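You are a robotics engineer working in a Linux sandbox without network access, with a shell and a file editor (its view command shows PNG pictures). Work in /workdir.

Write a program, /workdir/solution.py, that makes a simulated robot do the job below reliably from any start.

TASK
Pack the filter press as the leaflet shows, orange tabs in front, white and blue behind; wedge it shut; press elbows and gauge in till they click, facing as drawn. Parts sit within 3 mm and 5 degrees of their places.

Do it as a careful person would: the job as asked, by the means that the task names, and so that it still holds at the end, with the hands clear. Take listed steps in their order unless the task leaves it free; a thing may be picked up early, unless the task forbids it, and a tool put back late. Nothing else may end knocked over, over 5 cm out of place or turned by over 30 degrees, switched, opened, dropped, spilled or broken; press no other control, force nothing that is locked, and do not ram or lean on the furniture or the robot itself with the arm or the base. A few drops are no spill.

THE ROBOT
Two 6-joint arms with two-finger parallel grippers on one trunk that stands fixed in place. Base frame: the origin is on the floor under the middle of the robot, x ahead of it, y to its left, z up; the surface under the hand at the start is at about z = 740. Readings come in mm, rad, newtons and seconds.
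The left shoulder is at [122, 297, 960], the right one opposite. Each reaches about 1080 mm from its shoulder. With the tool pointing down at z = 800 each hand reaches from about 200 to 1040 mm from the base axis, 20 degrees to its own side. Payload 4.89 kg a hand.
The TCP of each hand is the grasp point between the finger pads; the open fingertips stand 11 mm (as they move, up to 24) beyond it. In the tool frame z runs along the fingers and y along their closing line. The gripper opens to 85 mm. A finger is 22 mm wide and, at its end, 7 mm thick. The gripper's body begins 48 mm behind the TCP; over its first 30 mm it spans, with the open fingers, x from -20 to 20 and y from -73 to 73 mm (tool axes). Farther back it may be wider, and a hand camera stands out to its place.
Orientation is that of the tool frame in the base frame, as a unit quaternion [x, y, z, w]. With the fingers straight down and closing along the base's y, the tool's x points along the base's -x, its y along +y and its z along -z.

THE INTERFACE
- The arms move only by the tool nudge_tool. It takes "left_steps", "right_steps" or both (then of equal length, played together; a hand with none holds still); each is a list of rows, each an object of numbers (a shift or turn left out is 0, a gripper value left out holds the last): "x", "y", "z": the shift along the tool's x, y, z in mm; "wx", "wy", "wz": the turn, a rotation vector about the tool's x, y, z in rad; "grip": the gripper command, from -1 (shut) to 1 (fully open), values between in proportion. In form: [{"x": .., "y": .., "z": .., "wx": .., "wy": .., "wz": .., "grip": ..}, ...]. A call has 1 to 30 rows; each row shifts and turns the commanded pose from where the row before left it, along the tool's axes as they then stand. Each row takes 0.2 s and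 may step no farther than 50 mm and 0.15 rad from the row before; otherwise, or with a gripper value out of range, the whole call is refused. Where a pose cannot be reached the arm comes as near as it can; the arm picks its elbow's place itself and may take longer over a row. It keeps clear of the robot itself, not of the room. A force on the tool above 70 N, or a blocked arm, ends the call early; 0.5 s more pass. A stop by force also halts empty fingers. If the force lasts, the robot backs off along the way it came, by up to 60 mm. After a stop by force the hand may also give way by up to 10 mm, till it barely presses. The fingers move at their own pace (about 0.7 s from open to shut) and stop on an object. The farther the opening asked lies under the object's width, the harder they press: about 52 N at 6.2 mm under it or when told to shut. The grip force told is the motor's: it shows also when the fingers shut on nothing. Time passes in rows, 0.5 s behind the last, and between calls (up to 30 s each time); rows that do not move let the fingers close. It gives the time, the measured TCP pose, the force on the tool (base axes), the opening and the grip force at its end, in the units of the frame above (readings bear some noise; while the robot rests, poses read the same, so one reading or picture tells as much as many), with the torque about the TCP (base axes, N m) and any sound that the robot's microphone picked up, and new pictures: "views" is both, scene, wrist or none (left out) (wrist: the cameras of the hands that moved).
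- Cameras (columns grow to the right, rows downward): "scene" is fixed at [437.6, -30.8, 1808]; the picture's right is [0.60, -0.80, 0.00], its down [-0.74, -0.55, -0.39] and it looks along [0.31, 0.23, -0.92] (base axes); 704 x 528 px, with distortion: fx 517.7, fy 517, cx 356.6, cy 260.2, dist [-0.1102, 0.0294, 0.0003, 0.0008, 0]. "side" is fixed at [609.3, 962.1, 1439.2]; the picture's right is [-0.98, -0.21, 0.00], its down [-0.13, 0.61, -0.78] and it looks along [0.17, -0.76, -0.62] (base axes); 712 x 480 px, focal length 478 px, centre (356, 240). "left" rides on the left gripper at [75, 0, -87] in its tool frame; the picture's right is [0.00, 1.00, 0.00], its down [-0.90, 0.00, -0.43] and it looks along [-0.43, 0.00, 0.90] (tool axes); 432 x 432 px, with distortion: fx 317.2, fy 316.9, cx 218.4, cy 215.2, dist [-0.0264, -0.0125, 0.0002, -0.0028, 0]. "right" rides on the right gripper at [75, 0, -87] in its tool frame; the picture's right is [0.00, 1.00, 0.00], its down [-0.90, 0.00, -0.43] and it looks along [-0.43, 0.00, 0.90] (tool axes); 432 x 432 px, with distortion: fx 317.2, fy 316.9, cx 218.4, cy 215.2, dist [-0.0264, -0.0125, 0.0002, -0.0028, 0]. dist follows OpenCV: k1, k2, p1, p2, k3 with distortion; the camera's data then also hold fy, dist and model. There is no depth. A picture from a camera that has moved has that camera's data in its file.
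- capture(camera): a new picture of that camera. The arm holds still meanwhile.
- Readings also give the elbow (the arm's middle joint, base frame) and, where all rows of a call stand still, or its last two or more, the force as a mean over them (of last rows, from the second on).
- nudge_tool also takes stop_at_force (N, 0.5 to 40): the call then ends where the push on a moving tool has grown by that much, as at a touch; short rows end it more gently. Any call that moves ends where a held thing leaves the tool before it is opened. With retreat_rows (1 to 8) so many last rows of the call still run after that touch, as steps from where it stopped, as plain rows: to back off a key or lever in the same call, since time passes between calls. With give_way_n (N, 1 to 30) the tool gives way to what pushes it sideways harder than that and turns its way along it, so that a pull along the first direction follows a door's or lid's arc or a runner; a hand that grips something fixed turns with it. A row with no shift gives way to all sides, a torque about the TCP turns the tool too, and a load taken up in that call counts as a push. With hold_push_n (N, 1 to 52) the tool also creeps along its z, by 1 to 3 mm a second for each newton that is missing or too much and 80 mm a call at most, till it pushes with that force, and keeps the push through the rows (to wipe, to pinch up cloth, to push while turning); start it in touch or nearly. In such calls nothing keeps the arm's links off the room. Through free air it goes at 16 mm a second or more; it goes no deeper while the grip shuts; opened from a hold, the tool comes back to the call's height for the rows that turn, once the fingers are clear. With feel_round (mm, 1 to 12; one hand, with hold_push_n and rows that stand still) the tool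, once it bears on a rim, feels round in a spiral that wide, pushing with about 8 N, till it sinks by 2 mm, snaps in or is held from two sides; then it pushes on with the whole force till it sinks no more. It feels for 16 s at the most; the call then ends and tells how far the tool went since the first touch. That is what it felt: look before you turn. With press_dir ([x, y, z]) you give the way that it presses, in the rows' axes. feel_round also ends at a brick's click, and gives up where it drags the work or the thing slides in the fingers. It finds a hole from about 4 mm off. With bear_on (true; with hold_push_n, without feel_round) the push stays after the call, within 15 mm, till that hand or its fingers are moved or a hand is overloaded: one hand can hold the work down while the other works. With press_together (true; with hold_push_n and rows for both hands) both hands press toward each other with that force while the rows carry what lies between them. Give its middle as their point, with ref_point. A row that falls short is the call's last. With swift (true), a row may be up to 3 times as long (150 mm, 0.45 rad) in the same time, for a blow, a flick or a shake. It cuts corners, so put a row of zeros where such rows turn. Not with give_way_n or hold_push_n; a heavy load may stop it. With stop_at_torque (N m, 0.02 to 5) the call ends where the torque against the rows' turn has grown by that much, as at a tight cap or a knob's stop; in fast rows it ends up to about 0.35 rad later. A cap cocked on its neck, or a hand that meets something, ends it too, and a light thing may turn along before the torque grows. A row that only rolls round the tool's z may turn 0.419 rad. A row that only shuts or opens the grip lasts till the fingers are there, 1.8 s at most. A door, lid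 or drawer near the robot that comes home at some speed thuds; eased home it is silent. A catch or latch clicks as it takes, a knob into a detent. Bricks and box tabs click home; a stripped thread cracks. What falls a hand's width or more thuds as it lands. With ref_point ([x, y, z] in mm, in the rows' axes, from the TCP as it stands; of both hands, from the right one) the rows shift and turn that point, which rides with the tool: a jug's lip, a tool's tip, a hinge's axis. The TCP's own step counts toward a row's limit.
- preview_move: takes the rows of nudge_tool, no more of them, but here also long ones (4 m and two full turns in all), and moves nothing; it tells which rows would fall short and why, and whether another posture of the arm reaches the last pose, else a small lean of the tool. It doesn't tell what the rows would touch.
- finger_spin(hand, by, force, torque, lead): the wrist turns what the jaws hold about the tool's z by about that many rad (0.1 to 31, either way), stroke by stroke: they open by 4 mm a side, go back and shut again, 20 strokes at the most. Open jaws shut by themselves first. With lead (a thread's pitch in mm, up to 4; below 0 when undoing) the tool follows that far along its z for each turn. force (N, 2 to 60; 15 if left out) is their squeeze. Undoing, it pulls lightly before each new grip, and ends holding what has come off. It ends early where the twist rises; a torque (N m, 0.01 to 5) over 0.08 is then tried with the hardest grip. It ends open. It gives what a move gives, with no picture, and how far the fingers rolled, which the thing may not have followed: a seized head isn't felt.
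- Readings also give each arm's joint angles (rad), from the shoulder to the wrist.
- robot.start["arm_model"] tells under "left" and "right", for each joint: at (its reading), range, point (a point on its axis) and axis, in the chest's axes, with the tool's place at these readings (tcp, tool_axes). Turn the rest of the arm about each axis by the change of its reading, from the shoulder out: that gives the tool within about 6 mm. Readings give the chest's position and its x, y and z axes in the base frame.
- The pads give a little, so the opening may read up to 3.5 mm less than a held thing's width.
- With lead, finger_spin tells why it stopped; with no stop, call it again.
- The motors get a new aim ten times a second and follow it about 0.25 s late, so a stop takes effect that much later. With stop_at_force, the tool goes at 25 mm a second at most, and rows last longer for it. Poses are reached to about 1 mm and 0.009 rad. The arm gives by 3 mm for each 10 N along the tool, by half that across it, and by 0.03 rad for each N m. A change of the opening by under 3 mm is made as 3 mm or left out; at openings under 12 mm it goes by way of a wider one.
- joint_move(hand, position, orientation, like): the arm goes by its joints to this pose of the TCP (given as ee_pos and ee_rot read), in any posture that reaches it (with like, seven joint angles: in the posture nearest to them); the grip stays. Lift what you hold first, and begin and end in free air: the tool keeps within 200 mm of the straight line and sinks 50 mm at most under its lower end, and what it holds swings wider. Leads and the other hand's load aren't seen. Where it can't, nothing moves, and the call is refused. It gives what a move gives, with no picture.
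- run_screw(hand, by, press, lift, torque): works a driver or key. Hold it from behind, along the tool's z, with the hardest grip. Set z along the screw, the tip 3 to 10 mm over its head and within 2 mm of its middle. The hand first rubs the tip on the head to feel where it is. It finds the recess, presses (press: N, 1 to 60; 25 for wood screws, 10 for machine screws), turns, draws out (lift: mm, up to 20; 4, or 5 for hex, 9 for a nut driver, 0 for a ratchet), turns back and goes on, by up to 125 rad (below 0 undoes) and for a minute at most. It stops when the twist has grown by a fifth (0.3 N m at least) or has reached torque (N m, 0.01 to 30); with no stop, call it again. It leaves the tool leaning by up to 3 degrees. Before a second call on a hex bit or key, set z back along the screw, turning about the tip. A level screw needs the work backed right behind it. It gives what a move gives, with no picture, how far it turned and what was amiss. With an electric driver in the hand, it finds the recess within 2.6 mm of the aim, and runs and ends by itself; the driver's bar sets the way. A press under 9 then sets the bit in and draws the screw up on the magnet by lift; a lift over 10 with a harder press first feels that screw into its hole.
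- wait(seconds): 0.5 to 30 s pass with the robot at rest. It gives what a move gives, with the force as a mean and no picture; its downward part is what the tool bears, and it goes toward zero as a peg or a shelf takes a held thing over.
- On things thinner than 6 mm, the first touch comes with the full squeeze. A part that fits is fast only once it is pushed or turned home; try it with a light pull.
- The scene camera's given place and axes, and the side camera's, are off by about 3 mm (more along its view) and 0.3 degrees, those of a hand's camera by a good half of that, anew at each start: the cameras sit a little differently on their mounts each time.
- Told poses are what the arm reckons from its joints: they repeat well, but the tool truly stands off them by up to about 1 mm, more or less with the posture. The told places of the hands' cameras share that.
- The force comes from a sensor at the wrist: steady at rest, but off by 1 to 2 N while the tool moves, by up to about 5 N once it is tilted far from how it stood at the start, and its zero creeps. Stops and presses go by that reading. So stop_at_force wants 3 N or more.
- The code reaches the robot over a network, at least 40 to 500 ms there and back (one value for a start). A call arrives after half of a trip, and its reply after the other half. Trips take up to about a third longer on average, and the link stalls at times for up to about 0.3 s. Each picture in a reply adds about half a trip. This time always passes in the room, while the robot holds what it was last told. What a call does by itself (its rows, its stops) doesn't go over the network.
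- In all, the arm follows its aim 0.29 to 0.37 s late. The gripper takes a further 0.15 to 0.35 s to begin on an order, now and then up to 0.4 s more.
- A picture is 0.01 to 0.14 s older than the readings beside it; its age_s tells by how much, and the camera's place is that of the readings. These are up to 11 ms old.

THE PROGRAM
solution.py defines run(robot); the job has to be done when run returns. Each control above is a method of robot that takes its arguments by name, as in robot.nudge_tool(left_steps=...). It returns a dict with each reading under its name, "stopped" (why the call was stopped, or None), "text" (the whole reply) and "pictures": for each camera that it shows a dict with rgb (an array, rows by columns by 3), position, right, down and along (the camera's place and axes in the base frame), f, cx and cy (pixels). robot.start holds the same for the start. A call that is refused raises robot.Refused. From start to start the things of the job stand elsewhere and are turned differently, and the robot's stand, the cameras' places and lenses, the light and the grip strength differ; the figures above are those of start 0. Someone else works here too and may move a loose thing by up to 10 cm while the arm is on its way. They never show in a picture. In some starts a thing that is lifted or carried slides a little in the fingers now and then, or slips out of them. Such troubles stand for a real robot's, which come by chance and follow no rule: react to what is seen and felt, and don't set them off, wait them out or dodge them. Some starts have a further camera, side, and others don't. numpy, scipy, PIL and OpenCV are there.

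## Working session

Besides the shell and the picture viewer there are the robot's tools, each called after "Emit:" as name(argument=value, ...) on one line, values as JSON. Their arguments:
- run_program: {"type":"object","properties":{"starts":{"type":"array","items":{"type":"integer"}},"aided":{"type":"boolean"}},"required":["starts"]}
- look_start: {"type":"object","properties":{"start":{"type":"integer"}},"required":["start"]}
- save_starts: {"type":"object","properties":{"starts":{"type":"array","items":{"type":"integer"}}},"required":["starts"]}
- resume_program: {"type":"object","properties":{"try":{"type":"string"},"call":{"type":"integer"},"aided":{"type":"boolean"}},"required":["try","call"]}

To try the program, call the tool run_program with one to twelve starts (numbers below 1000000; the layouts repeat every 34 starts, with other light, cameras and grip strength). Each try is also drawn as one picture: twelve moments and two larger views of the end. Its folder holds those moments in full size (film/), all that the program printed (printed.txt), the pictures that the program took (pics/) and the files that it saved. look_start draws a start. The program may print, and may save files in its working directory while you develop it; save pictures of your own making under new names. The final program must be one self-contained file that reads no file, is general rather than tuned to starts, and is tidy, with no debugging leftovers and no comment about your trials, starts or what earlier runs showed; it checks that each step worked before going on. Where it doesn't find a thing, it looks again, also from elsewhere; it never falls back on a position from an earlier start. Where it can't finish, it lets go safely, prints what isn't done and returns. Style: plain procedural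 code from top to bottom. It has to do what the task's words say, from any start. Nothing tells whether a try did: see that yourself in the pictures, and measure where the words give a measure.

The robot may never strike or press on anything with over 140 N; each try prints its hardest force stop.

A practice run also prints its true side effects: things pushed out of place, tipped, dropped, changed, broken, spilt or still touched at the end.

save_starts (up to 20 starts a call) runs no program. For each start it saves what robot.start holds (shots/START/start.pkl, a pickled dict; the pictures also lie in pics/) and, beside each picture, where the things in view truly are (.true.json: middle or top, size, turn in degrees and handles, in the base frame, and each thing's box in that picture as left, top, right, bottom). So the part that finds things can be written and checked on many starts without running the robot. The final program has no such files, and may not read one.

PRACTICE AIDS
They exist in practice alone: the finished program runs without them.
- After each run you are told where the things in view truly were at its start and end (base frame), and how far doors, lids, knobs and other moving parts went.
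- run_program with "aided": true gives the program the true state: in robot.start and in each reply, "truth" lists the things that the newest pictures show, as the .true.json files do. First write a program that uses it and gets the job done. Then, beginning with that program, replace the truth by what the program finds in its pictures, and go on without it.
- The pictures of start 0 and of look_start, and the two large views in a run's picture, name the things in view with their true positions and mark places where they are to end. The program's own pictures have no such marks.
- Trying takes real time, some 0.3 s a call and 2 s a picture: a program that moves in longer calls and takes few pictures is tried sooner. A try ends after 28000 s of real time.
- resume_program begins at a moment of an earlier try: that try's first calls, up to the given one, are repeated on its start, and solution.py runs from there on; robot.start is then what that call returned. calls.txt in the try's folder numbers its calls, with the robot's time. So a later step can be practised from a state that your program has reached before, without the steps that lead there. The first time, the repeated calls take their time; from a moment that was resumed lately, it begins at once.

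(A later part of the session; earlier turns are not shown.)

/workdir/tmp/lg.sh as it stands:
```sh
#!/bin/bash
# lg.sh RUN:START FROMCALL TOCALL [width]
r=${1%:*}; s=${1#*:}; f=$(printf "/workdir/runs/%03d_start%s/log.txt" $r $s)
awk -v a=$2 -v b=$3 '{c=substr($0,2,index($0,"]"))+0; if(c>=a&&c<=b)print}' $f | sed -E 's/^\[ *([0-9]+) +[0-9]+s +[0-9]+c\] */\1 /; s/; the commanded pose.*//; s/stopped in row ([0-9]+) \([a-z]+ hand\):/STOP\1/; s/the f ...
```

Emit:
run_program(starts=[9,5,6,16,17,19,20,21])

```text
start 9: the program ran to its end; ended at 902 s after 355 calls; force stops 0; side effects: none; picture: runs/015_start9/film.png
truly, at the start (base frame, mm): filter press stand middle [750.0, 92.0, 793.0], turned -85.0 degrees; white filter plate middle [798.0, -309.0, 812.0], turned -80.0 degrees; orange cake frame middle [747.0, 302.0, 812.0], turned -84.0 degrees; blue wash plate middle [804.0, -347.0, 812.0], turned -80.0 degrees; orange cake frame middle [744.0, 339.0, 812.0], turned -84.0 degrees; white filter plate middle [791.0, -272.0, 812.0], turned 100.0 degrees; orange cake frame middle [740.0, 377.0, 812.0], turned 96.0 degrees; blue wash plate middle [785.0, -234.0, 812.0], turned -80.0 degrees; orange cake frame middle [736.0, 415.0, 812.0], turned -84.0 degrees; white filter plate middle [772.0, -160.0, 812.0], turned -80.0 degrees; orange cake frame middle [732.0, 453.0, 812.0], turned -84.0 degrees; blue wash plate middle [778.0, -197.0, 812.0], turned -80.0 degrees; press follower middle [728.0, 491.0, 812.0], turned -84.0 degrees; closing wedge middle [810.0, -384.0, 812.0], turned -80.0 degrees; red feed elbow middle [851.0, 282.0, 747.0], turned 75.0 degrees; blue filtrate elbow middle [596.0, 90.0, 747.0], turned 69.0 degrees
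truly, at the end (base frame, mm): filter press stand middle [750.0, 92.0, 793.0], turned -85.0 degrees; white filter plate middle [752.0, 58.0, 812.0], turned -85.0 degrees; orange cake frame middle [745.0, 155.0, 812.0], turned -85.0 degrees; blue wash plate middle [746.0, 141.0, 812.0], turned -85.0 degrees; orange cake frame middle [749.0, 100.0, 812.0], turned -85.0 degrees; white filter plate middle [744.0, 169.0, 812.0], turned -85.0 degrees; orange cake frame middle [746.0, 127.0, 812.0], turned -85.0 degrees; blue wash plate middle [751.0, 86.0, 812.0], turned -85.0 degrees; orange cake frame middle [751.0, 72.0, 812.0], turned -85.0 degrees; white filter plate middle [747.0, 114.0, 812.0], turned -85.0 degrees; orange cake frame middle [754.0, 44.0, 812.0], turned -85.0 degrees; blue wash plate middle [755.0, 30.0, 812.0], turned -85.0 degrees; press follower middle [757.0, 14.0, 812.0], turned -85.0 degrees; closing wedge middle [759.0, -7.0, 812.0], turned -84.0 degrees; red feed elbow middle [711.0, 236.0, 820.0], turned -85.0 degrees; blue filtrate elbow middle [763.0, 241.0, 820.0], turned -86.0 degrees
The press is packed, wedged and fitted.
w0.5/0.1 o0.4/0.2 b0.2/0.1 o0.6/0.2 w0.6/0.2 o0.4/0.2 b0.9/0.1 o0.6/0.6 w0.7/0.2 o0.5/0.5 b0.3/0.2 f1.0/0.3 w0.6/0.5 r1.1/0.7* b0.9/2.1 g1.0/1.1

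start 5: the program ran to its end; ended at 901 s after 348 calls; force stops 0; side effects: none; picture: runs/015_start5/film.png
truly, at the start (base frame, mm): filter press stand middle [638.0, -6.0, 793.0], turned 176.0 degrees; white filter plate middle [627.0, -317.0, 812.0], turned -92.0 degrees; orange cake frame middle [710.0, 228.0, 812.0], turned -87.0 degrees; blue wash plate middle [626.0, -355.0, 812.0], turned -92.0 degrees; orange cake frame middle [708.0, 266.0, 812.0], turned -87.0 degrees; white filter plate middle [629.0, -279.0, 812.0], turned 88.0 degrees; orange cake frame middle [706.0, 304.0, 812.0], turned 93.0 degrees; blue wash plate middle [630.0, -241.0, 812.0], turned -92.0 degrees; orange cake frame middle [704.0, 342.0, 812.0], turned -87.0 degrees; white filter plate middle [632.0, -165.0, 812.0], turned -92.0 degrees; orange cake frame middle [702.0, 379.0, 812.0], turned -87.0 degrees; blue wash plate middle [631.0, -203.0, 812.0], turned -92.0 degrees; press follower middle [700.0, 417.0, 812.0], turned -87.0 degrees; closing wedge middle [625.0, -393.0, 812.0], turned -92.0 degrees; red feed elbow middle [491.0, 514.0, 747.0], turned -76.0 degrees; blue filtrate elbow middle [711.0, 115.0, 747.0], turned 153.0 degrees
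truly, at the end (base frame, mm): filter press stand middle [638.0, -6.0, 793.0], turned 176.0 degrees; white filter plate middle [660.0, -8.0, 812.0], turned 176.0 degrees; orange cake frame middle [590.0, -3.0, 812.0], turned 176.0 degrees; blue wash plate middle [576.0, -3.0, 812.0], turned 176.0 degrees; orange cake frame middle [618.0, -5.0, 812.0], turned 176.0 degrees; white filter plate middle [604.0, -4.0, 812.0], turned 176.0 degrees; orange cake frame middle [646.0, -6.0, 812.0], turned 176.0 degrees; blue wash plate middle [632.0, -6.0, 812.0], turned 176.0 degrees; orange cake frame middle [674.0, -10.0, 812.0], turned 176.0 degrees; white filter plate middle [716.0, -12.0, 812.0], turned 176.0 degrees; orange cake frame middle [702.0, -12.0, 812.0], turned 176.0 degrees; blue wash plate middle [688.0, -11.0, 812.0], turned 176.0 degrees; press follower middle [560.0, -1.0, 812.0], turned 176.0 degrees; closing wedge middle [540.0, 0.0, 812.0], turned 176.0 degrees; red feed elbow middle [787.0, 9.0, 820.0], turned 176.0 degrees; blue filtrate elbow middle [783.0, -43.0, 820.0], turned 175.0 degrees
The press is packed, wedged and fitted.
w0.4/0.2 o0.8/0.3 b0.8/0.2 o0.9/0.3 w0.3/0.6 o1.0/0.4 b0.2/0.4 o0.5/0.2 w0.6/1.2 o1.1/1.8 b0.3/0.5 f1.3/1.3 w0.2/0.1 r0.2/1.0 b0.8/0.8 g0.4/0.8

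start 6: the program ran to its end; ended at 888 s after 337 calls; force stops 0; side effects: none; picture: runs/015_start6/film.png
truly, at the start (base frame, mm): filter press stand middle [589.0, 42.0, 793.0], turned -13.0 degrees; white filter plate middle [561.0, -302.0, 812.0], turned -88.0 degrees; orange cake frame middle [698.0, 188.0, 812.0], turned -80.0 degrees; blue wash plate middle [563.0, -340.0, 812.0], turned -88.0 degrees; orange cake frame middle [692.0, 226.0, 812.0], turned -80.0 degrees; white filter plate middle [560.0, -264.0, 812.0], turned 92.0 degrees; orange cake frame middle [685.0, 263.0, 812.0], turned 100.0 degrees; blue wash plate middle [558.0, -226.0, 812.0], turned -88.0 degrees; orange cake frame middle [679.0, 300.0, 812.0], turned -80.0 degrees; white filter plate middle [555.0, -150.0, 812.0], turned -88.0 degrees; orange cake frame middle [673.0, 338.0, 812.0], turned -80.0 degrees; blue wash plate middle [557.0, -188.0, 812.0], turned -88.0 degrees; press follower middle [666.0, 375.0, 812.0], turned -80.0 degrees; closing wedge middle [564.0, -378.0, 812.0], turned -88.0 degrees; red feed elbow middle [539.0, 211.0, 747.0], turned 161.0 degrees; blue filtrate elbow middle [429.0, 305.0, 747.0], turned -154.0 degrees
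truly, at the end (base frame, mm): filter press stand middle [589.0, 42.0, 793.0], turned -13.0 degrees; white filter plate middle [568.0, 47.0, 812.0], turned -13.0 degrees; orange cake frame middle [527.0, 56.0, 812.0], turned -13.0 degrees; blue wash plate middle [650.0, 28.0, 812.0], turned -13.0 degrees; orange cake frame middle [554.0, 49.0, 812.0], turned -13.0 degrees; white filter plate middle [622.0, 33.0, 812.0], turned -13.0 degrees; orange cake frame middle [636.0, 30.0, 812.0], turned -13.0 degrees; blue wash plate middle [540.0, 53.0, 812.0], turned -13.0 degrees; orange cake frame middle [581.0, 43.0, 812.0], turned -13.0 degrees; white filter plate middle [513.0, 60.0, 812.0], turned -13.0 degrees; orange cake frame middle [609.0, 38.0, 812.0], turned -13.0 degrees; blue wash plate middle [595.0, 39.0, 812.0], turned -13.0 degrees; press follower middle [665.0, 24.0, 812.0], turned -13.0 degrees; closing wedge middle [685.0, 18.0, 812.0], turned -13.0 degrees; red feed elbow middle [439.0, 50.0, 820.0], turned -13.0 degrees; blue filtrate elbow middle [451.0, 101.0, 820.0], turned -13.0 degrees
The press is packed, wedged and fitted.
w0.6/0.2 o0.8/0.3 b0.1/0.2 o0.5/0.2 w0.6/0.1 o0.3/0.1 b0.7/0.4 o0.8/0.1 w0.3/0.3 o0.3/0.4 b0.9/1.0 f1.1/0.1 w1.3/0.2 r0.5/0.6 b0.6/0.5 g0.3/0.6

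start 16: the program ran to its end; ended at 1035 s after 376 calls; force stops 0; side effects: none; picture: runs/015_start16/film.png
truly, at the start (base frame, mm): filter press stand middle [749.0, -10.0, 793.0], turned 68.0 degrees; white filter plate middle [686.0, -373.0, 812.0], turned -91.0 degrees; orange cake frame middle [745.0, 250.0, 812.0], turned -75.0 degrees; blue wash plate middle [685.0, -411.0, 812.0], turned -91.0 degrees; orange cake frame middle [735.0, 286.0, 812.0], turned -75.0 degrees; white filter plate middle [686.0, -335.0, 812.0], turned 89.0 degrees; orange cake frame middle [725.0, 323.0, 812.0], turned 105.0 degrees; blue wash plate middle [687.0, -297.0, 812.0], turned -91.0 degrees; orange cake frame middle [715.0, 360.0, 812.0], turned -75.0 degrees; white filter plate middle [687.0, -221.0, 812.0], turned -91.0 degrees; orange cake frame middle [705.0, 396.0, 812.0], turned -75.0 degrees; blue wash plate middle [687.0, -259.0, 812.0], turned -91.0 degrees; press follower middle [695.0, 433.0, 812.0], turned -75.0 degrees; closing wedge middle [685.0, -449.0, 812.0], turned -91.0 degrees; red feed elbow middle [555.0, -28.0, 747.0], turned -67.0 degrees; blue filtrate elbow middle [580.0, 90.0, 747.0], turned 84.0 degrees
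truly, at the end (base frame, mm): filter press stand middle [749.0, -10.0, 793.0], turned 68.0 degrees; white filter plate middle [721.0, -83.0, 812.0], turned 68.0 degrees; orange cake frame middle [736.0, -44.0, 812.0], turned 68.0 degrees; blue wash plate middle [731.0, -57.0, 812.0], turned 68.0 degrees; orange cake frame middle [747.0, -18.0, 812.0], turned 68.0 degrees; white filter plate middle [741.0, -31.0, 812.0], turned 68.0 degrees; orange cake frame middle [726.0, -70.0, 812.0], turned 68.0 degrees; blue wash plate middle [751.0, -4.0, 812.0], turned 68.0 degrees; orange cake frame middle [757.0, 8.0, 812.0], turned 68.0 degrees; white filter plate middle [761.0, 22.0, 812.0], turned 68.0 degrees; orange cake frame middle [767.0, 35.0, 812.0], turned 68.0 degrees; blue wash plate middle [773.0, 47.0, 812.0], turned 68.0 degrees; press follower middle [779.0, 62.0, 812.0], turned 68.0 degrees; closing wedge middle [786.0, 81.0, 812.0], turned 68.0 degrees; red feed elbow middle [719.0, -157.0, 820.0], turned 67.0 degrees; blue filtrate elbow middle [671.0, -138.0, 820.0], turned 68.0 degrees
Trying again: the orange frame met something on its way down.
Trying again: the frame rack is not where it was.
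The press is packed, wedged and fitted.
w0.6/0.4 o0.2/0.6 b0.3/0.5 o0.8/0.4 w0.6/0.5 o0.3/0.3 b0.9/0.3 o1.0/0.5 w0.8/0.5 o0.4/0.1 b1.3/0.4 f1.3/0.5 w1.1/0.1 r0.6/0.9 b0.6/0.4 g0.4/0.3

start 17: the program ran to its end; ended at 1081 s after 391 calls; force stops 0; side effects: none; picture: runs/015_start17/film.png
truly, at the start (base frame, mm): filter press stand middle [574.0, -458.0, 793.0], turned -5.0 degrees; white filter plate middle [372.0, -783.0, 812.0], turned -131.0 degrees; orange cake frame middle [757.0, -337.0, 812.0], turned -142.0 degrees; blue wash plate middle [347.0, -812.0, 812.0], turned -131.0 degrees; orange cake frame middle [787.0, -313.0, 812.0], turned -142.0 degrees; white filter plate middle [396.0, -754.0, 812.0], turned 49.0 degrees; orange cake frame middle [817.0, -290.0, 812.0], turned 38.0 degrees; blue wash plate middle [421.0, -725.0, 812.0], turned -131.0 degrees; orange cake frame middle [847.0, -267.0, 812.0], turned -142.0 degrees; white filter plate middle [471.0, -668.0, 812.0], turned -131.0 degrees; orange cake frame middle [877.0, -243.0, 812.0], turned -142.0 degrees; blue wash plate middle [446.0, -697.0, 812.0], turned -131.0 degrees; press follower middle [907.0, -220.0, 812.0], turned -142.0 degrees; closing wedge middle [322.0, -841.0, 812.0], turned -131.0 degrees; red feed elbow middle [848.0, -60.0, 747.0], turned 92.0 degrees; blue filtrate elbow middle [664.0, -148.0, 747.0], turned 119.0 degrees
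truly, at the end (base frame, mm): filter press stand middle [574.0, -458.0, 793.0], turned -5.0 degrees; white filter plate middle [497.0, -451.0, 812.0], turned -5.0 degrees; orange cake frame middle [539.0, -455.0, 812.0], turned -5.0 degrees; blue wash plate middle [525.0, -453.0, 812.0], turned -5.0 degrees; orange cake frame middle [566.0, -458.0, 812.0], turned -5.0 degrees; white filter plate middle [608.0, -462.0, 812.0], turned -5.0 degrees; orange cake frame middle [511.0, -452.0, 812.0], turned -5.0 degrees; blue wash plate middle [580.0, -459.0, 812.0], turned -5.0 degrees; orange cake frame middle [594.0, -460.0, 812.0], turned -5.0 degrees; white filter plate middle [553.0, -455.0, 812.0], turned -5.0 degrees; orange cake frame middle [622.0, -462.0, 812.0], turned -5.0 degrees; blue wash plate middle [636.0, -464.0, 812.0], turned -5.0 degrees; press follower middle [956.0, -498.0, 749.0], turned 160.0 degrees; closing wedge middle [322.0, -841.0, 812.0], turned -131.0 degrees; red feed elbow middle [848.0, -60.0, 747.0], turned 92.0 degrees; blue filtrate elbow middle [664.0, -148.0, 747.0], turned 119.0 degrees
Trying again: the follower slipped out of the fingers.
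Trying again: the follower cannot be picked up.
Trying again: the follower cannot be picked up.
Trying again: the follower cannot be picked up.
Trying again: the follower cannot be picked up.
Trying again: the follower cannot be picked up.
Trying again: the follower cannot be picked up.
Trying again: the follower cannot be picked up.
Trying again: the follower cannot be picked up.
Trying again: the follower cannot be picked up.
Trying again: the follower cannot be picked up.
Trying again: the follower cannot be picked up.
Trying again: the follower cannot be picked up.
Trying again: the follower cannot be picked up.
Trying again: the follower cannot be picked up.
Trying again: the follower cannot be picked up.
Trying again: the follower cannot be picked up.
Trying again: the follower cannot be picked up.
Trying again: the follower cannot be picked up.
Trying again: the follower cannot be picked up.
Trying again: the follower cannot be picked up.
Trying again: the follower cannot be picked up.
Trying again: the follower cannot be picked up.
Giving up: the follower does not get to its place.
Not in place: follower (part 12), wedge (part 13), red elbow (part 14), blue elbow (part 15), gauge (part 16).
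w0.5/0.2 o0.5/1.0 b0.4/0.6 o0.2/0.2 w0.7/0.5 o0.9/1.1 b0.5/1.4 o0.7/1.1 w0.6/0.4 o0.3/0.3 b0.3/0.3 f312.2/90.7

start 19: the program ran to its end; ended at 831 s after 367 calls; force stops 0; side effects: none; picture: runs/015_start19/film.png
truly, at the start (base frame, mm): filter press stand middle [749.0, 78.0, 793.0], turned -90.0 degrees; white filter plate middle [741.0, -289.0, 812.0], turned -91.0 degrees; orange cake frame middle [728.0, 303.0, 812.0], turned -97.0 degrees; blue wash plate middle [740.0, -327.0, 812.0], turned -91.0 degrees; orange cake frame middle [733.0, 341.0, 812.0], turned -97.0 degrees; white filter plate middle [742.0, -251.0, 812.0], turned 89.0 degrees; orange cake frame middle [737.0, 379.0, 812.0], turned 83.0 degrees; blue wash plate middle [743.0, -213.0, 812.0], turned -91.0 degrees; orange cake frame middle [741.0, 417.0, 812.0], turned -97.0 degrees; white filter plate middle [745.0, -137.0, 812.0], turned -91.0 degrees; orange cake frame middle [746.0, 454.0, 812.0], turned -97.0 degrees; blue wash plate middle [744.0, -175.0, 812.0], turned -91.0 degrees; press follower middle [750.0, 492.0, 812.0], turned -97.0 degrees; closing wedge middle [740.0, -365.0, 812.0], turned -91.0 degrees; red feed elbow middle [854.0, 409.0, 747.0], turned -171.0 degrees; blue filtrate elbow middle [857.0, 212.0, 747.0], turned 132.0 degrees
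truly, at the end (base frame, mm): filter press stand middle [749.0, 78.0, 793.0], turned -90.0 degrees; white filter plate middle [750.0, 100.0, 812.0], turned -90.0 degrees; orange cake frame middle [750.0, 86.0, 812.0], turned -90.0 degrees; blue wash plate middle [740.0, -327.0, 812.0], turned -91.0 degrees; orange cake frame middle [750.0, 58.0, 812.0], turned -90.0 degrees; white filter plate middle [761.0, -180.0, 793.0], turned 176.0 degrees; orange cake frame middle [748.0, 142.0, 812.0], turned -90.0 degrees; blue wash plate middle [750.0, 128.0, 812.0], turned -90.0 degrees; orange cake frame middle [741.0, 417.0, 812.0], turned -97.0 degrees; white filter plate middle [748.0, 156.0, 812.0], turned -90.0 degrees; orange cake frame middle [750.0, 114.0, 812.0], turned -90.0 degrees; blue wash plate middle [749.0, 72.0, 812.0], turned -90.0 degrees; press follower middle [750.0, 492.0, 812.0], turned -97.0 degrees; closing wedge middle [740.0, -365.0, 812.0], turned -91.0 degrees; red feed elbow middle [854.0, 409.0, 747.0], turned -171.0 degrees; blue filtrate elbow middle [857.0, 212.0, 747.0], turned 132.0 degrees
Trying again: the white plate slipped out of the fingers.
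Trying again: the white plate cannot be picked up.
Trying again: the white plate cannot be picked up.
Trying again: the white plate cannot be picked up.
Trying again: the white plate cannot be picked up.
Trying again: the white plate cannot be picked up.
Trying again: the white plate cannot be picked up.
Trying again: the white plate cannot be picked up.
Trying again: the white plate cannot be picked up.
Trying again: the white plate cannot be picked up.
Trying again: the white plate cannot be picked up.
Trying again: the white plate cannot be picked up.
Trying again: the white plate cannot be picked up.
Trying again: the white plate cannot be picked up.
Trying again: the white plate cannot be picked up.
Trying again: the white plate cannot be picked up.
Trying again: the white plate cannot be picked up.
Trying again: the white plate cannot be picked up.
Trying again: the white plate cannot be picked up.
Trying again: the white plate cannot be picked up.
Trying again: the white plate cannot be picked up.
Trying again: the white plate cannot be picked up.
Trying again: the white plate cannot be picked up.
Giving up: the white plate does not get to its place.
Not in place: orange frame (part 6), white plate (part 9), orange frame (part 10), blue plate (part 11), follower (part 12), wedge (part 13), red elbow (part 14), blue elbow (part 15), gauge (part 16).
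w0.9/0.3 o1.2/0.6 b0.8/0.7 o0.6/0.5 w0.8/0.4 o27.7/0.5 b0.7/0.2 o1.0/0.5 w212.0/139.9

start 20: the program ran to its end; ended at 970 s after 353 calls; force stops 0; side effects: none; picture: runs/015_start20/film.png
truly, at the start (base frame, mm): filter press stand middle [583.0, -102.0, 793.0], turned -9.0 degrees; white filter plate middle [664.0, -412.0, 812.0], turned -76.0 degrees; orange cake frame middle [579.0, 210.0, 812.0], turned -96.0 degrees; blue wash plate middle [674.0, -449.0, 812.0], turned -76.0 degrees; orange cake frame middle [583.0, 247.0, 812.0], turned -96.0 degrees; white filter plate middle [655.0, -375.0, 812.0], turned 104.0 degrees; orange cake frame middle [587.0, 285.0, 812.0], turned 84.0 degrees; blue wash plate middle [645.0, -339.0, 812.0], turned -76.0 degrees; orange cake frame middle [591.0, 323.0, 812.0], turned -96.0 degrees; white filter plate middle [627.0, -265.0, 812.0], turned -76.0 degrees; orange cake frame middle [595.0, 361.0, 812.0], turned -96.0 degrees; blue wash plate middle [636.0, -302.0, 812.0], turned -76.0 degrees; press follower middle [599.0, 399.0, 812.0], turned -96.0 degrees; closing wedge middle [683.0, -486.0, 812.0], turned -76.0 degrees; red feed elbow middle [746.0, 469.0, 747.0], turned 149.0 degrees; blue filtrate elbow middle [762.0, 257.0, 747.0], turned -127.0 degrees
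truly, at the end (base frame, mm): filter press stand middle [583.0, -102.0, 793.0], turned -9.0 degrees; white filter plate middle [506.0, -91.0, 812.0], turned -9.0 degrees; orange cake frame middle [547.0, -97.0, 812.0], turned -9.0 degrees; blue wash plate middle [534.0, -95.0, 812.0], turned -9.0 degrees; orange cake frame middle [575.0, -101.0, 812.0], turned -9.0 degrees; white filter plate middle [617.0, -108.0, 812.0], turned -9.0 degrees; orange cake frame middle [520.0, -93.0, 812.0], turned -9.0 degrees; blue wash plate middle [589.0, -103.0, 812.0], turned -9.0 degrees; orange cake frame middle [603.0, -105.0, 812.0], turned -9.0 degrees; white filter plate middle [561.0, -100.0, 812.0], turned -9.0 degrees; orange cake frame middle [630.0, -110.0, 812.0], turned -9.0 degrees; blue wash plate middle [644.0, -112.0, 812.0], turned -9.0 degrees; press follower middle [660.0, -115.0, 812.0], turned -9.0 degrees; closing wedge middle [680.0, -117.0, 812.0], turned -9.0 degrees; red feed elbow middle [433.0, -105.0, 820.0], turned -11.0 degrees; blue filtrate elbow middle [441.0, -54.0, 820.0], turned -8.0 degrees
The press is packed, wedged and fitted.
w1.1/0.6 o0.2/0.4 b0.9/0.4 o0.6/0.5 w1.0/0.7 o0.3/0.2 b0.5/0.3 o0.7/0.3 w0.9/0.1 o0.4/0.8 b0.6/0.3 f1.1/1.0 w0.3/0.4 r1.1/2.3 b0.7/0.2 g0.8/0.3

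start 21: the program ran to its end; ended at 874 s after 343 calls; force stops 0; side effects: none; picture: runs/015_start21/film.png
truly, at the start (base frame, mm): filter press stand middle [746.0, -22.0, 793.0], turned -86.0 degrees; white filter plate middle [770.0, -418.0, 812.0], turned -116.0 degrees; orange cake frame middle [798.0, 207.0, 812.0], turned -105.0 degrees; blue wash plate middle [753.0, -452.0, 812.0], turned -116.0 degrees; orange cake frame middle [808.0, 243.0, 812.0], turned -105.0 degrees; white filter plate middle [787.0, -384.0, 812.0], turned 64.0 degrees; orange cake frame middle [817.0, 280.0, 812.0], turned 75.0 degrees; blue wash plate middle [804.0, -350.0, 812.0], turned -116.0 degrees; orange cake frame middle [827.0, 317.0, 812.0], turned -105.0 degrees; white filter plate middle [838.0, -282.0, 812.0], turned -116.0 degrees; orange cake frame middle [836.0, 354.0, 812.0], turned -105.0 degrees; blue wash plate middle [821.0, -316.0, 812.0], turned -116.0 degrees; press follower middle [846.0, 391.0, 812.0], turned -105.0 degrees; closing wedge middle [736.0, -486.0, 812.0], turned -116.0 degrees; red feed elbow middle [907.0, -1.0, 747.0], turned 147.0 degrees; blue filtrate elbow middle [630.0, 53.0, 747.0], turned 162.0 degrees
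truly, at the end (base frame, mm): filter press stand middle [746.0, -22.0, 793.0], turned -86.0 degrees; white filter plate middle [745.0, 0.0, 812.0], turned -86.0 degrees; orange cake frame middle [742.0, 14.0, 812.0], turned -86.0 degrees; blue wash plate middle [751.0, -84.0, 812.0], turned -86.0 degrees; orange cake frame middle [745.0, -14.0, 812.0], turned -86.0 degrees; white filter plate middle [747.0, -56.0, 812.0], turned -86.0 degrees; orange cake frame middle [741.0, 42.0, 812.0], turned -86.0 degrees; blue wash plate middle [747.0, -28.0, 812.0], turned -86.0 degrees; orange cake frame middle [747.0, -42.0, 812.0], turned -86.0 degrees; white filter plate middle [739.0, 55.0, 812.0], turned -86.0 degrees; orange cake frame middle [750.0, -70.0, 812.0], turned -86.0 degrees; blue wash plate middle [742.0, 28.0, 812.0], turned -86.0 degrees; press follower middle [752.0, -100.0, 812.0], turned -86.0 degrees; closing wedge middle [754.0, -121.0, 812.0], turned -86.0 degrees; red feed elbow middle [709.0, 123.0, 820.0], turned -85.0 degrees; blue filtrate elbow middle [760.0, 127.0, 820.0], turned -84.0 degrees
Trying again: the bar is not where it was.
The press is packed, wedged and fitted.
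w0.7/0.2 o0.5/0.5 b0.4/0.2 o1.1/0.3 w0.8/0.2 o0.5/0.5 b0.3/0.2 o0.8/0.3 w1.2/0.5 o0.1/0.2 b0.8/0.3 f0.9/0.9 w0.8/0.3 r0.3/0.9 b0.5/0.9 g0.3/0.9
```

```bash
cd /workdir; grep -n "slipped" runs/015_start17/log.txt runs/015_start19/log.txt | cut -c1-200
```

```text
runs/015_start17/log.txt:510:[194   542s   22c]   !! the follower slipped out of the fingers
runs/015_start19/log.txt:435:[161   430s   29c]   !! the white plate slipped out of the fingers
```

View /workdir/runs/015_start17/film.png

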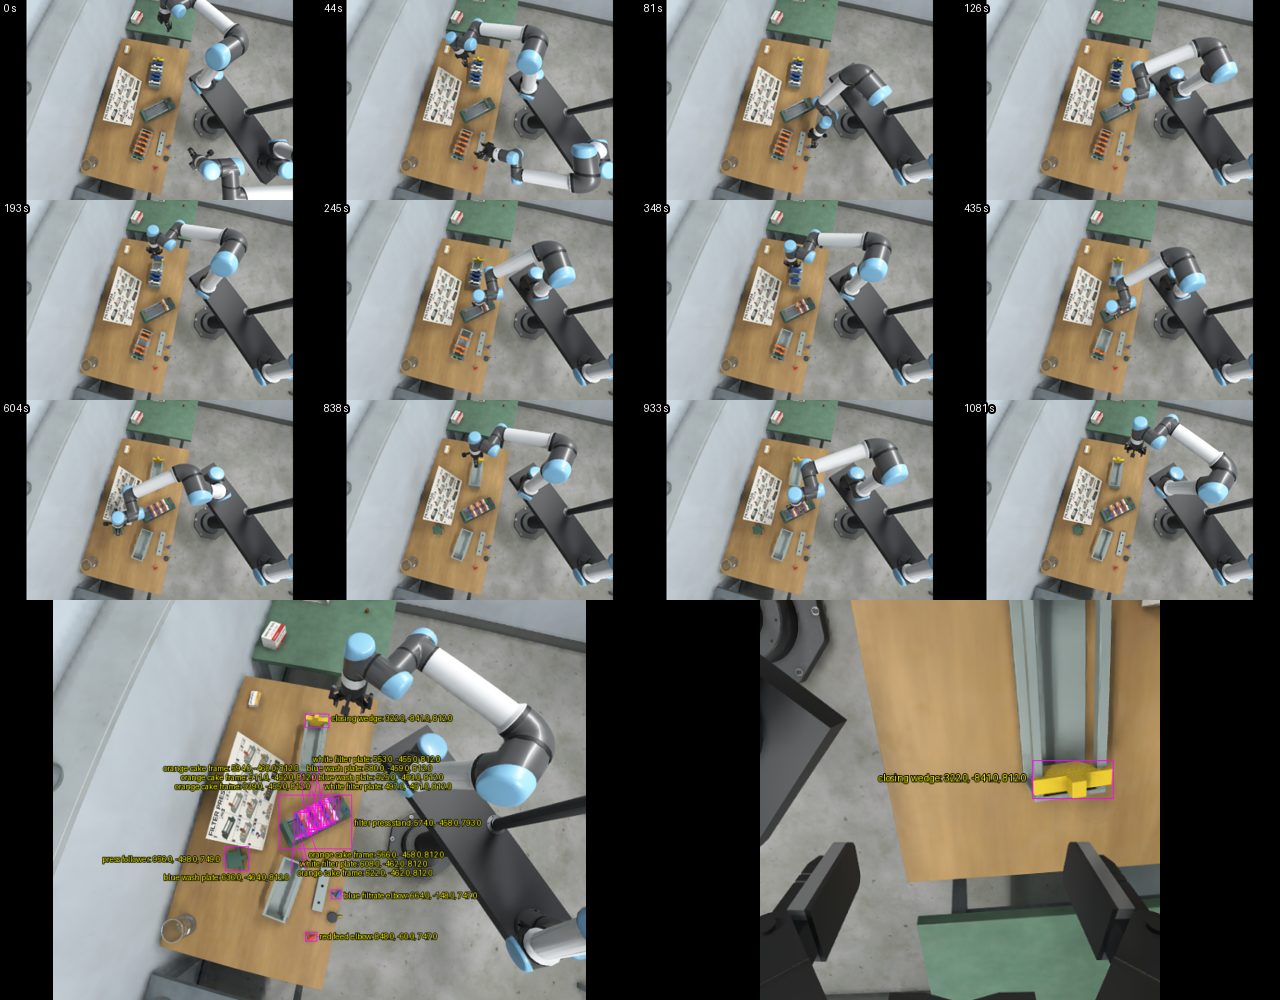

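View /workdir/runs/015_start19/film.png

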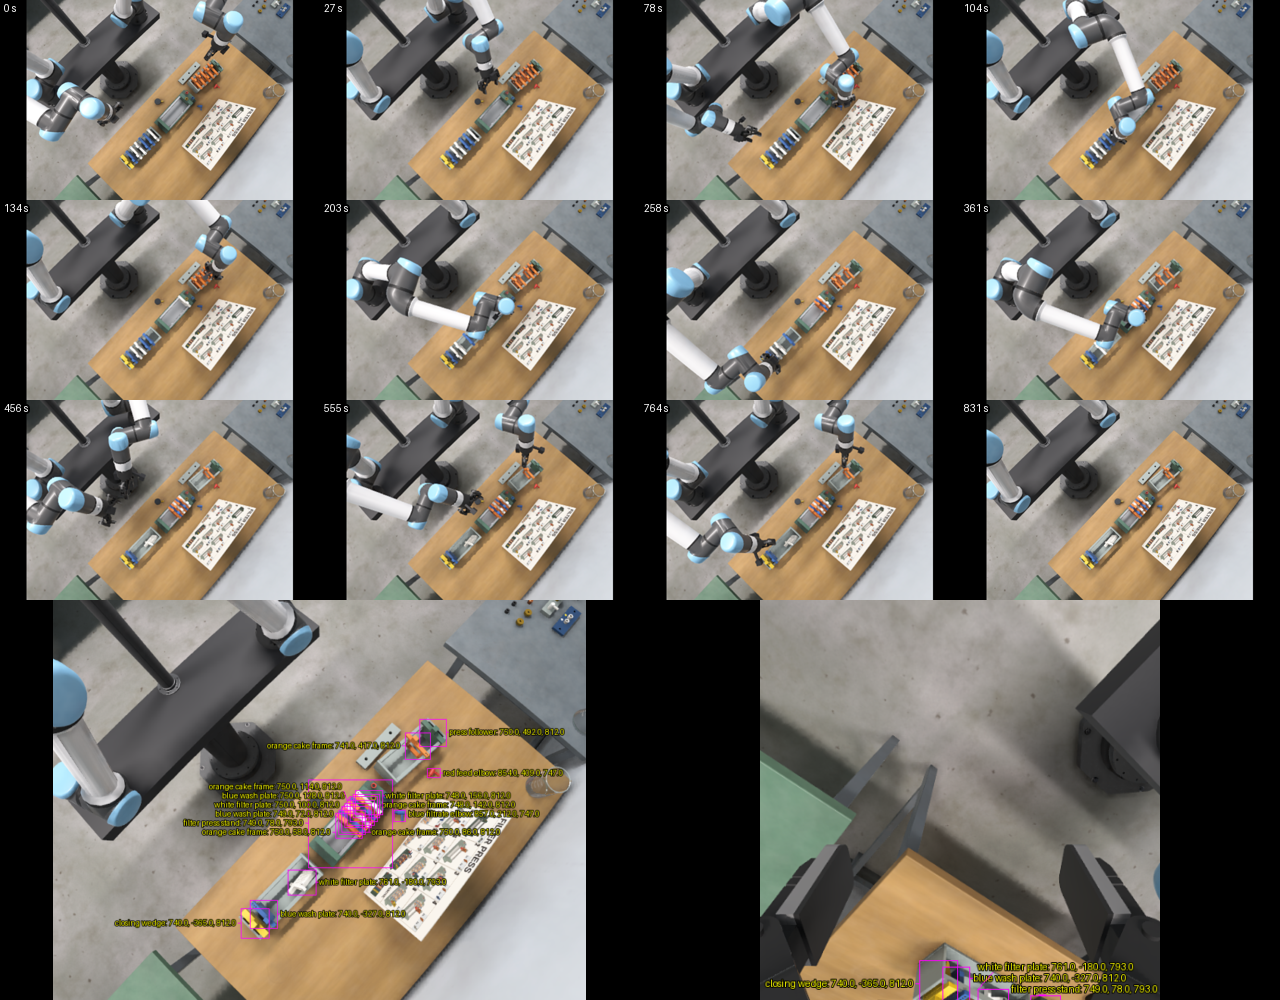

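```bash
cd /workdir; tmp/lg.sh 15:17 186 225 260; echo; tmp/lg.sh 15:19 154 190 260; sed -n 505,509p runs/015_start17/log.txt | cut -c1-500
```

```text
186 > right 13 {saf: 15} [636.0, -443.9, 929.0] F [-0.2, -0.8, 1.3] w 30.8
186 check blue plate
187 #164 track stand [v187] 0.84 moved [0.1, 0.0, 0.0] [-0.0, -0.0, -0.1]
187 #166 track blue plate [v187] 0.77 moved [0.4, -0.3, 0.0] [-0.0, 0.1, 0.4]
187 = True
187 misfit blue plate [0.4, -0.3, 0.0] [-0.0, 0.1, 0.4] False
187 install follower [78,0,0]
187 pick_to_seat [follower] [651.9, -465.7, 739.5] yaw -5.3 z [0.0, -0.0, 1.0]
187 = [right,follower,grasp(w18 o31 c0.6)]
187 take right follower grasp(w18 o31 c0.6)
188 > right 21  [887.7, -232.3, 923.1] F [-0.6, -0.2, 0.4] w 30.8
189 #169 track follower [v189] 0.83 moved [0.1, -0.1, -0.1] [-0.2, -0.4, 0.0]
189 close_on right follower grasp(w18 o31 c0.6)
190 > right 2  [891.0, -231.4, 909.6] F [-0.8, -0.1, 0.6] w 30.8
191 > right 11 {saf: 7} [896.8, -225.9, 860.5] F [-0.6, -0.1, 1.0] w 30.8
192 > right 1  [897.0, -225.9, 860.7] F [-0.9, 0.4, 0.9] w 18.0
193 > right 22 {saf: 15} [897.2, -226.1, 970.4] F [-1.3, 0.3, -3.1] w 18.0
193 hang right follower
194 > right 21  [739.4, -393.6, 971.1] F [-0.7, -0.9, 1.0] w 0.0 STOP14 the held thing left the tool
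194 !! the follower slipped out of the fingers
194 find_part follower
194 locate follower [734.8, -390.4, 790.0] 110
195 > right 25  [738.4, -397.2, 1025.3] F [-0.5, -0.7, 1.1] w 85.2
197 > left 27  [646.3, -285.9, 980.6] F [-0.1, 1.6, -1.4] w 85.2
198 #170 rummage follower [v196,v198] 0.14 
198 = False
199 > left 27  [278.8, 681.0, 1108.9] F [-0.1, 1.4, -0.2] w 85.2
200 > right 16  [277.7, -679.0, 1111.0] F [0.2, -0.6, 1.3] w 85.2
201 locate follower [965.0, -500.0, 740.0] 85.67
202 > right 20  [899.2, -491.9, 934.3] F [-0.4, -0.6, 0.1] w 85.2
204 > right 3  [901.1, -494.4, 937.1] F [-0.3, 0.1, 0.4] w 85.2
205 #171 rummage follower [v203,v205] 0.79 
206 > right 30  [896.7, -487.2, 1011.1] F [-0.1, -1.3, 0.4] w 85.2
207 > right 8  [896.1, -486.4, 933.9] F [0.5, -1.1, 1.0] w 85.2
209 > right 30  [844.3, -485.3, 905.0] F [0.5, -0.1, -0.5] w 85.2
211 > right 30  [896.1, -486.4, 931.9] F [-0.4, -0.8, 0.5] w 85.2
212 > right 2  [896.1, -486.3, 931.6] F [-0.3, -0.6, 0.3] w 85.2
213 #172 track follower [v208,v210,v213] 0.86 moved [1.6, 1.2, 0.2] [0.2, 0.4, -1.3]
213 = True
213 take_stock
214 > right 30  [592.8, -459.3, 1010.6] F [-0.9, -1.2, 1.3] w 85.2
215 > right 4  [574.7, -456.9, 1017.2] F [0.2, 0.3, 1.3] w 85.2
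216 #173 track orange frame [v216] 0.87 moved [-0.2, 0.1, -0.0] [-0.0, 0.2, -0.0]
216 #174 track orange frame [v216] 0.95 moved [-0.0, 0.2, -0.0] [-0.0, 0.3, 0.3]
216 #175 track orange frame [v216] 0.89 moved [-0.2, 0.2, 0.0] [-0.0, 0.5, -0.0]
216 #176 track orange frame [v216] 0.91 moved [-0.0, 0.1, -0.0] [-0.0, -0.5, 0.3]
216 #177 track orange frame [v216] 0.91 moved [0.0, 0.1, -0.0] [-0.0, 0.2, 0.1]
216 #178 track blue plate [v216] 0.84 moved [-0.1, 0.2, 0.0] [-0.0, 0.6, -0.3]
216 #179 track white plate [v216] 0.94 moved [-0.3, 0.1, -0.0] [0.1, 0.2, 0.0]
216 #180 track white plate [v216] 0.91 moved [-0.1, 0.1, -0.0] [-0.0, -0.0, -0.2]
216 #181 track blue plate [v216] 0.91 moved [0.5, -0.1, 0.0] [-0.1, -1.1, 0.1]
216 #182 track blue plate [v216] 0.88 moved [-0.1, 0.2, 0.0] [-0.0, -0.0, -0.0]
216 #183 track white plate [v216] 0.93 moved [-0.7, 0.2, -0.0] [0.0, 0.6, -0.3]
217 > right 10  [826.3, -280.3, 968.8] F [-0.2, -0.8, 1.1] w 85.2
219 > right 18  [395.2, -753.5, 999.4] F [-0.9, -1.2, 1.5] w 85.2
221 > right 17  [650.4, -216.4, 898.8] F [-0.5, -0.7, 0.3] w 85.2
222 pick_to_seat [follower] [651.2, -465.6, 739.4] yaw -5.2 z [0.0, 0.0, 1.0]
222 pick_to_rest [follower] [651.2, -465.6, 739.4] yaw -5.2 z [0.0, 0.0, 1.0]
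222 take_stock
223 > right 11  [572.9, -456.9, 1016.6] F [-0.5, -0.4, 0.9] w 85.2
224 #184 track orange frame [v224] 0.89 moved [-0.1, -0.1, -0.0] [-0.0, 0.1, -0.0]
224 #185 track orange frame [v224] 0.95 moved [-0.2, -0.1, -0.0] [-0.0, 0.3, -0.1]
224 #186 track orange frame [v224] 0.88 moved [-0.1, -0.1, 0.0] [0.1, 0.3, 0.0]
224 #187 track orange frame [v224] 0.9 moved [0.2, -0.1, -0.0] [0.0, -0.2, 0.1]
224 #188 track orange frame [v224] 0.9 moved [0.1, -0.1, -0.0] [-0.0, -0.1, -0.1]
224 #189 track blue plate [v224] 0.85 moved [-0.0, -0.1, 0.0] [0.0, -0.1, 0.1]
224 #190 track white plate [v224] 0.94 moved [-0.1, -0.1, -0.0] [0.0, 0.1, -0.0]
224 #191 track white plate [v224] 0.91 moved [-0.0, -0.0, 0.0] [-0.0, 0.1, -0.1]
224 #192 track blue plate [v224] 0.89 moved [0.2, -0.1, 0.0] [-0.1, -0.4, -0.0]
224 #193 track blue plate [v224] 0.87 moved [-0.1, -0.0, -0.0] [-0.0, 0.1, -0.1]
224 #194 track white plate [v224] 0.92 moved [-0.1, -0.0, 0.0] [-0.1, 0.0, -0.1]
225 > right 10  [825.4, -279.4, 969.3] F [-0.5, -0.2, 1.7] w 85.2

154 > left 21  [278.9, 679.4, 1111.0] F [-0.5, -0.3, -0.8] w 31.6
155 > right 18  [724.9, -252.5, 928.2] F [-0.2, -0.3, 0.1] w 30.8
156 #153 track white plate [v156] 0.94 moved [-0.2, -0.0, -0.1] [-0.0, 0.7, 0.2]
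156 #154 track white plate [v156] 0.83 moved [0.2, 0.1, -0.0] [0.0, -0.8, 0.1]
156 close_on right white plate grasp(w18 o31 c0.0)
157 > right 2  [722.1, -249.7, 913.1] F [0.3, -0.4, 0.6] w 30.8
158 > right 10 {saf: 7} [722.3, -250.7, 862.1] F [0.3, -0.1, 0.1] w 30.8
159 > right 1  [722.4, -250.7, 862.1] F [0.4, -0.1, 0.6] w 18.0
160 > right 22 {saf: 15} [721.9, -251.2, 972.4] F [0.2, 0.1, -1.0] w 18.0
160 hang right white plate
161 > right 26  [745.8, -105.1, 972.4] F [0.3, -0.3, 0.3] w 0.0 STOP13 the held thing left the tool
161 !! the white plate slipped out of the fingers
161 find_part white plate
161 locate white plate [746.1, -87.3, 790.0] 110
162 > right 7  [741.0, -92.0, 1027.2] F [0.4, 0.0, -0.2] w 85.2
164 > right 22  [753.0, -85.4, 1027.4] F [-0.2, -0.3, -0.3] w 85.2
165 #155 rummage white plate [v163,v165] 0.41 
166 > right 7  [586.0, -132.4, 1091.6] F [0.9, 0.1, -0.3] w 85.2
168 > right 22  [539.9, -162.8, 1082.3] F [0.2, -0.4, 1.1] w 85.2
170 > left 30  [505.1, -44.6, 1051.2] F [-2.6, 3.6, -0.4] w 85.2
171 > left 3  [506.2, -54.6, 1050.7] F [-1.8, 3.3, -1.5] w 85.2
172 #156 track white plate [v167,v169,v172] 0.05 moved [1.0, -0.3, 0.4] [1.1, 3.0, -1.2]
172 #157 rummage white plate [v167,v169,v172] 0.27 moved [-94.2, 35.1, -197.6] [-27.8, 106.0, -62.3]
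172 = False
173 > left 30  [286.6, 662.3, 1106.4] F [-1.3, -0.5, -1.0] w 85.2
174 > left 3  [279.1, 680.4, 1110.2] F [-1.6, -1.2, -0.6] w 85.2
175 > right 16  [278.3, -680.3, 1110.2] F [0.5, 0.2, -0.1] w 85.2
176 locate white plate [750.0, -175.0, 740.0] 85.44
177 > right 19  [748.8, -176.5, 949.2] F [-0.6, -0.3, 0.1] w 85.2
179 > right 19  [808.7, -151.5, 939.2] F [0.3, 0.5, -0.4] w 85.2
180 #158 rummage white plate [v178,v180] 0.47 
181 > right 30  [767.0, -174.2, 966.4] F [0.2, -0.1, 0.1] w 85.2
182 > right 4  [763.7, -175.5, 968.0] F [0.4, 0.0, -0.3] w 85.2
184 > right 20  [278.5, -680.0, 1110.1] F [0.6, 0.1, -0.5] w 85.2
185 > left 25  [708.9, -144.9, 951.6] F [-1.6, 1.1, -0.9] w 85.2
187 > right 18  [651.1, -212.2, 929.5] F [0.4, -1.0, 1.0] w 85.2
188 #159 track white plate [v183,v186,v188] 0.41 moved [0.2, -0.1, 1.2] [0.3, 3.1, 1.6]
188 #160 rummage white plate [v183,v186,v188] 0.58 moved [-0.3, 7.0, -40.4] [-59.6, -27.8, -115.5]
188 = True
188 take_stock
189 > left 25  [276.0, 679.0, 1109.6] F [-0.8, -0.8, -0.4] w 85.2
190 > right 8  [648.2, 7.4, 979.3] F [0.0, -1.4, 1.1] w 85.2
[191   531s   22c]     > right 11 {'stop_at_force': 7} [896.8, -225.9, 860.5] F [-0.6, -0.1, 1.0] w 30.8
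[192   533s   22c]     > right 1  [897.0, -225.9, 860.7] F [-0.9, 0.4, 0.9] w 18.0
[193   538s   22c]    > right 22 {'stop_at_force': 15} [897.2, -226.1, 970.4] F [-1.3, 0.3, -3.1] w 18.0
[193   538s   22c]  hang right follower
[194   542s   22c]    > right 21  [739.4, -393.6, 971.1] F [-0.7, -0.9, 1.0] w 0.0 stopped in row 14 (right hand): the held thing left the tool; the commanded pose is now the measured one
```

```bash
cd /workdir; python3 tmp/rv.py 15:17 172 && cp tmp/a.png tmp/b.png; python3 tmp/rv.py 15:19 158 160; python3 -c "
import cv2,numpy as np
a=cv2.imread('/workdir/tmp/a.png');b=cv2.imread('/workdir/tmp/b.png');print(a.shape,b.shape)
b=np.pad(b,((0,0),(0,a.shape[1]-b.shape[1]),(0,0)));cv2.imwrite('/workdir/tmp/a.png',np.vstack([b,a]))"
```

```text
(864, 1728, 3) (432, 1296, 3)
```

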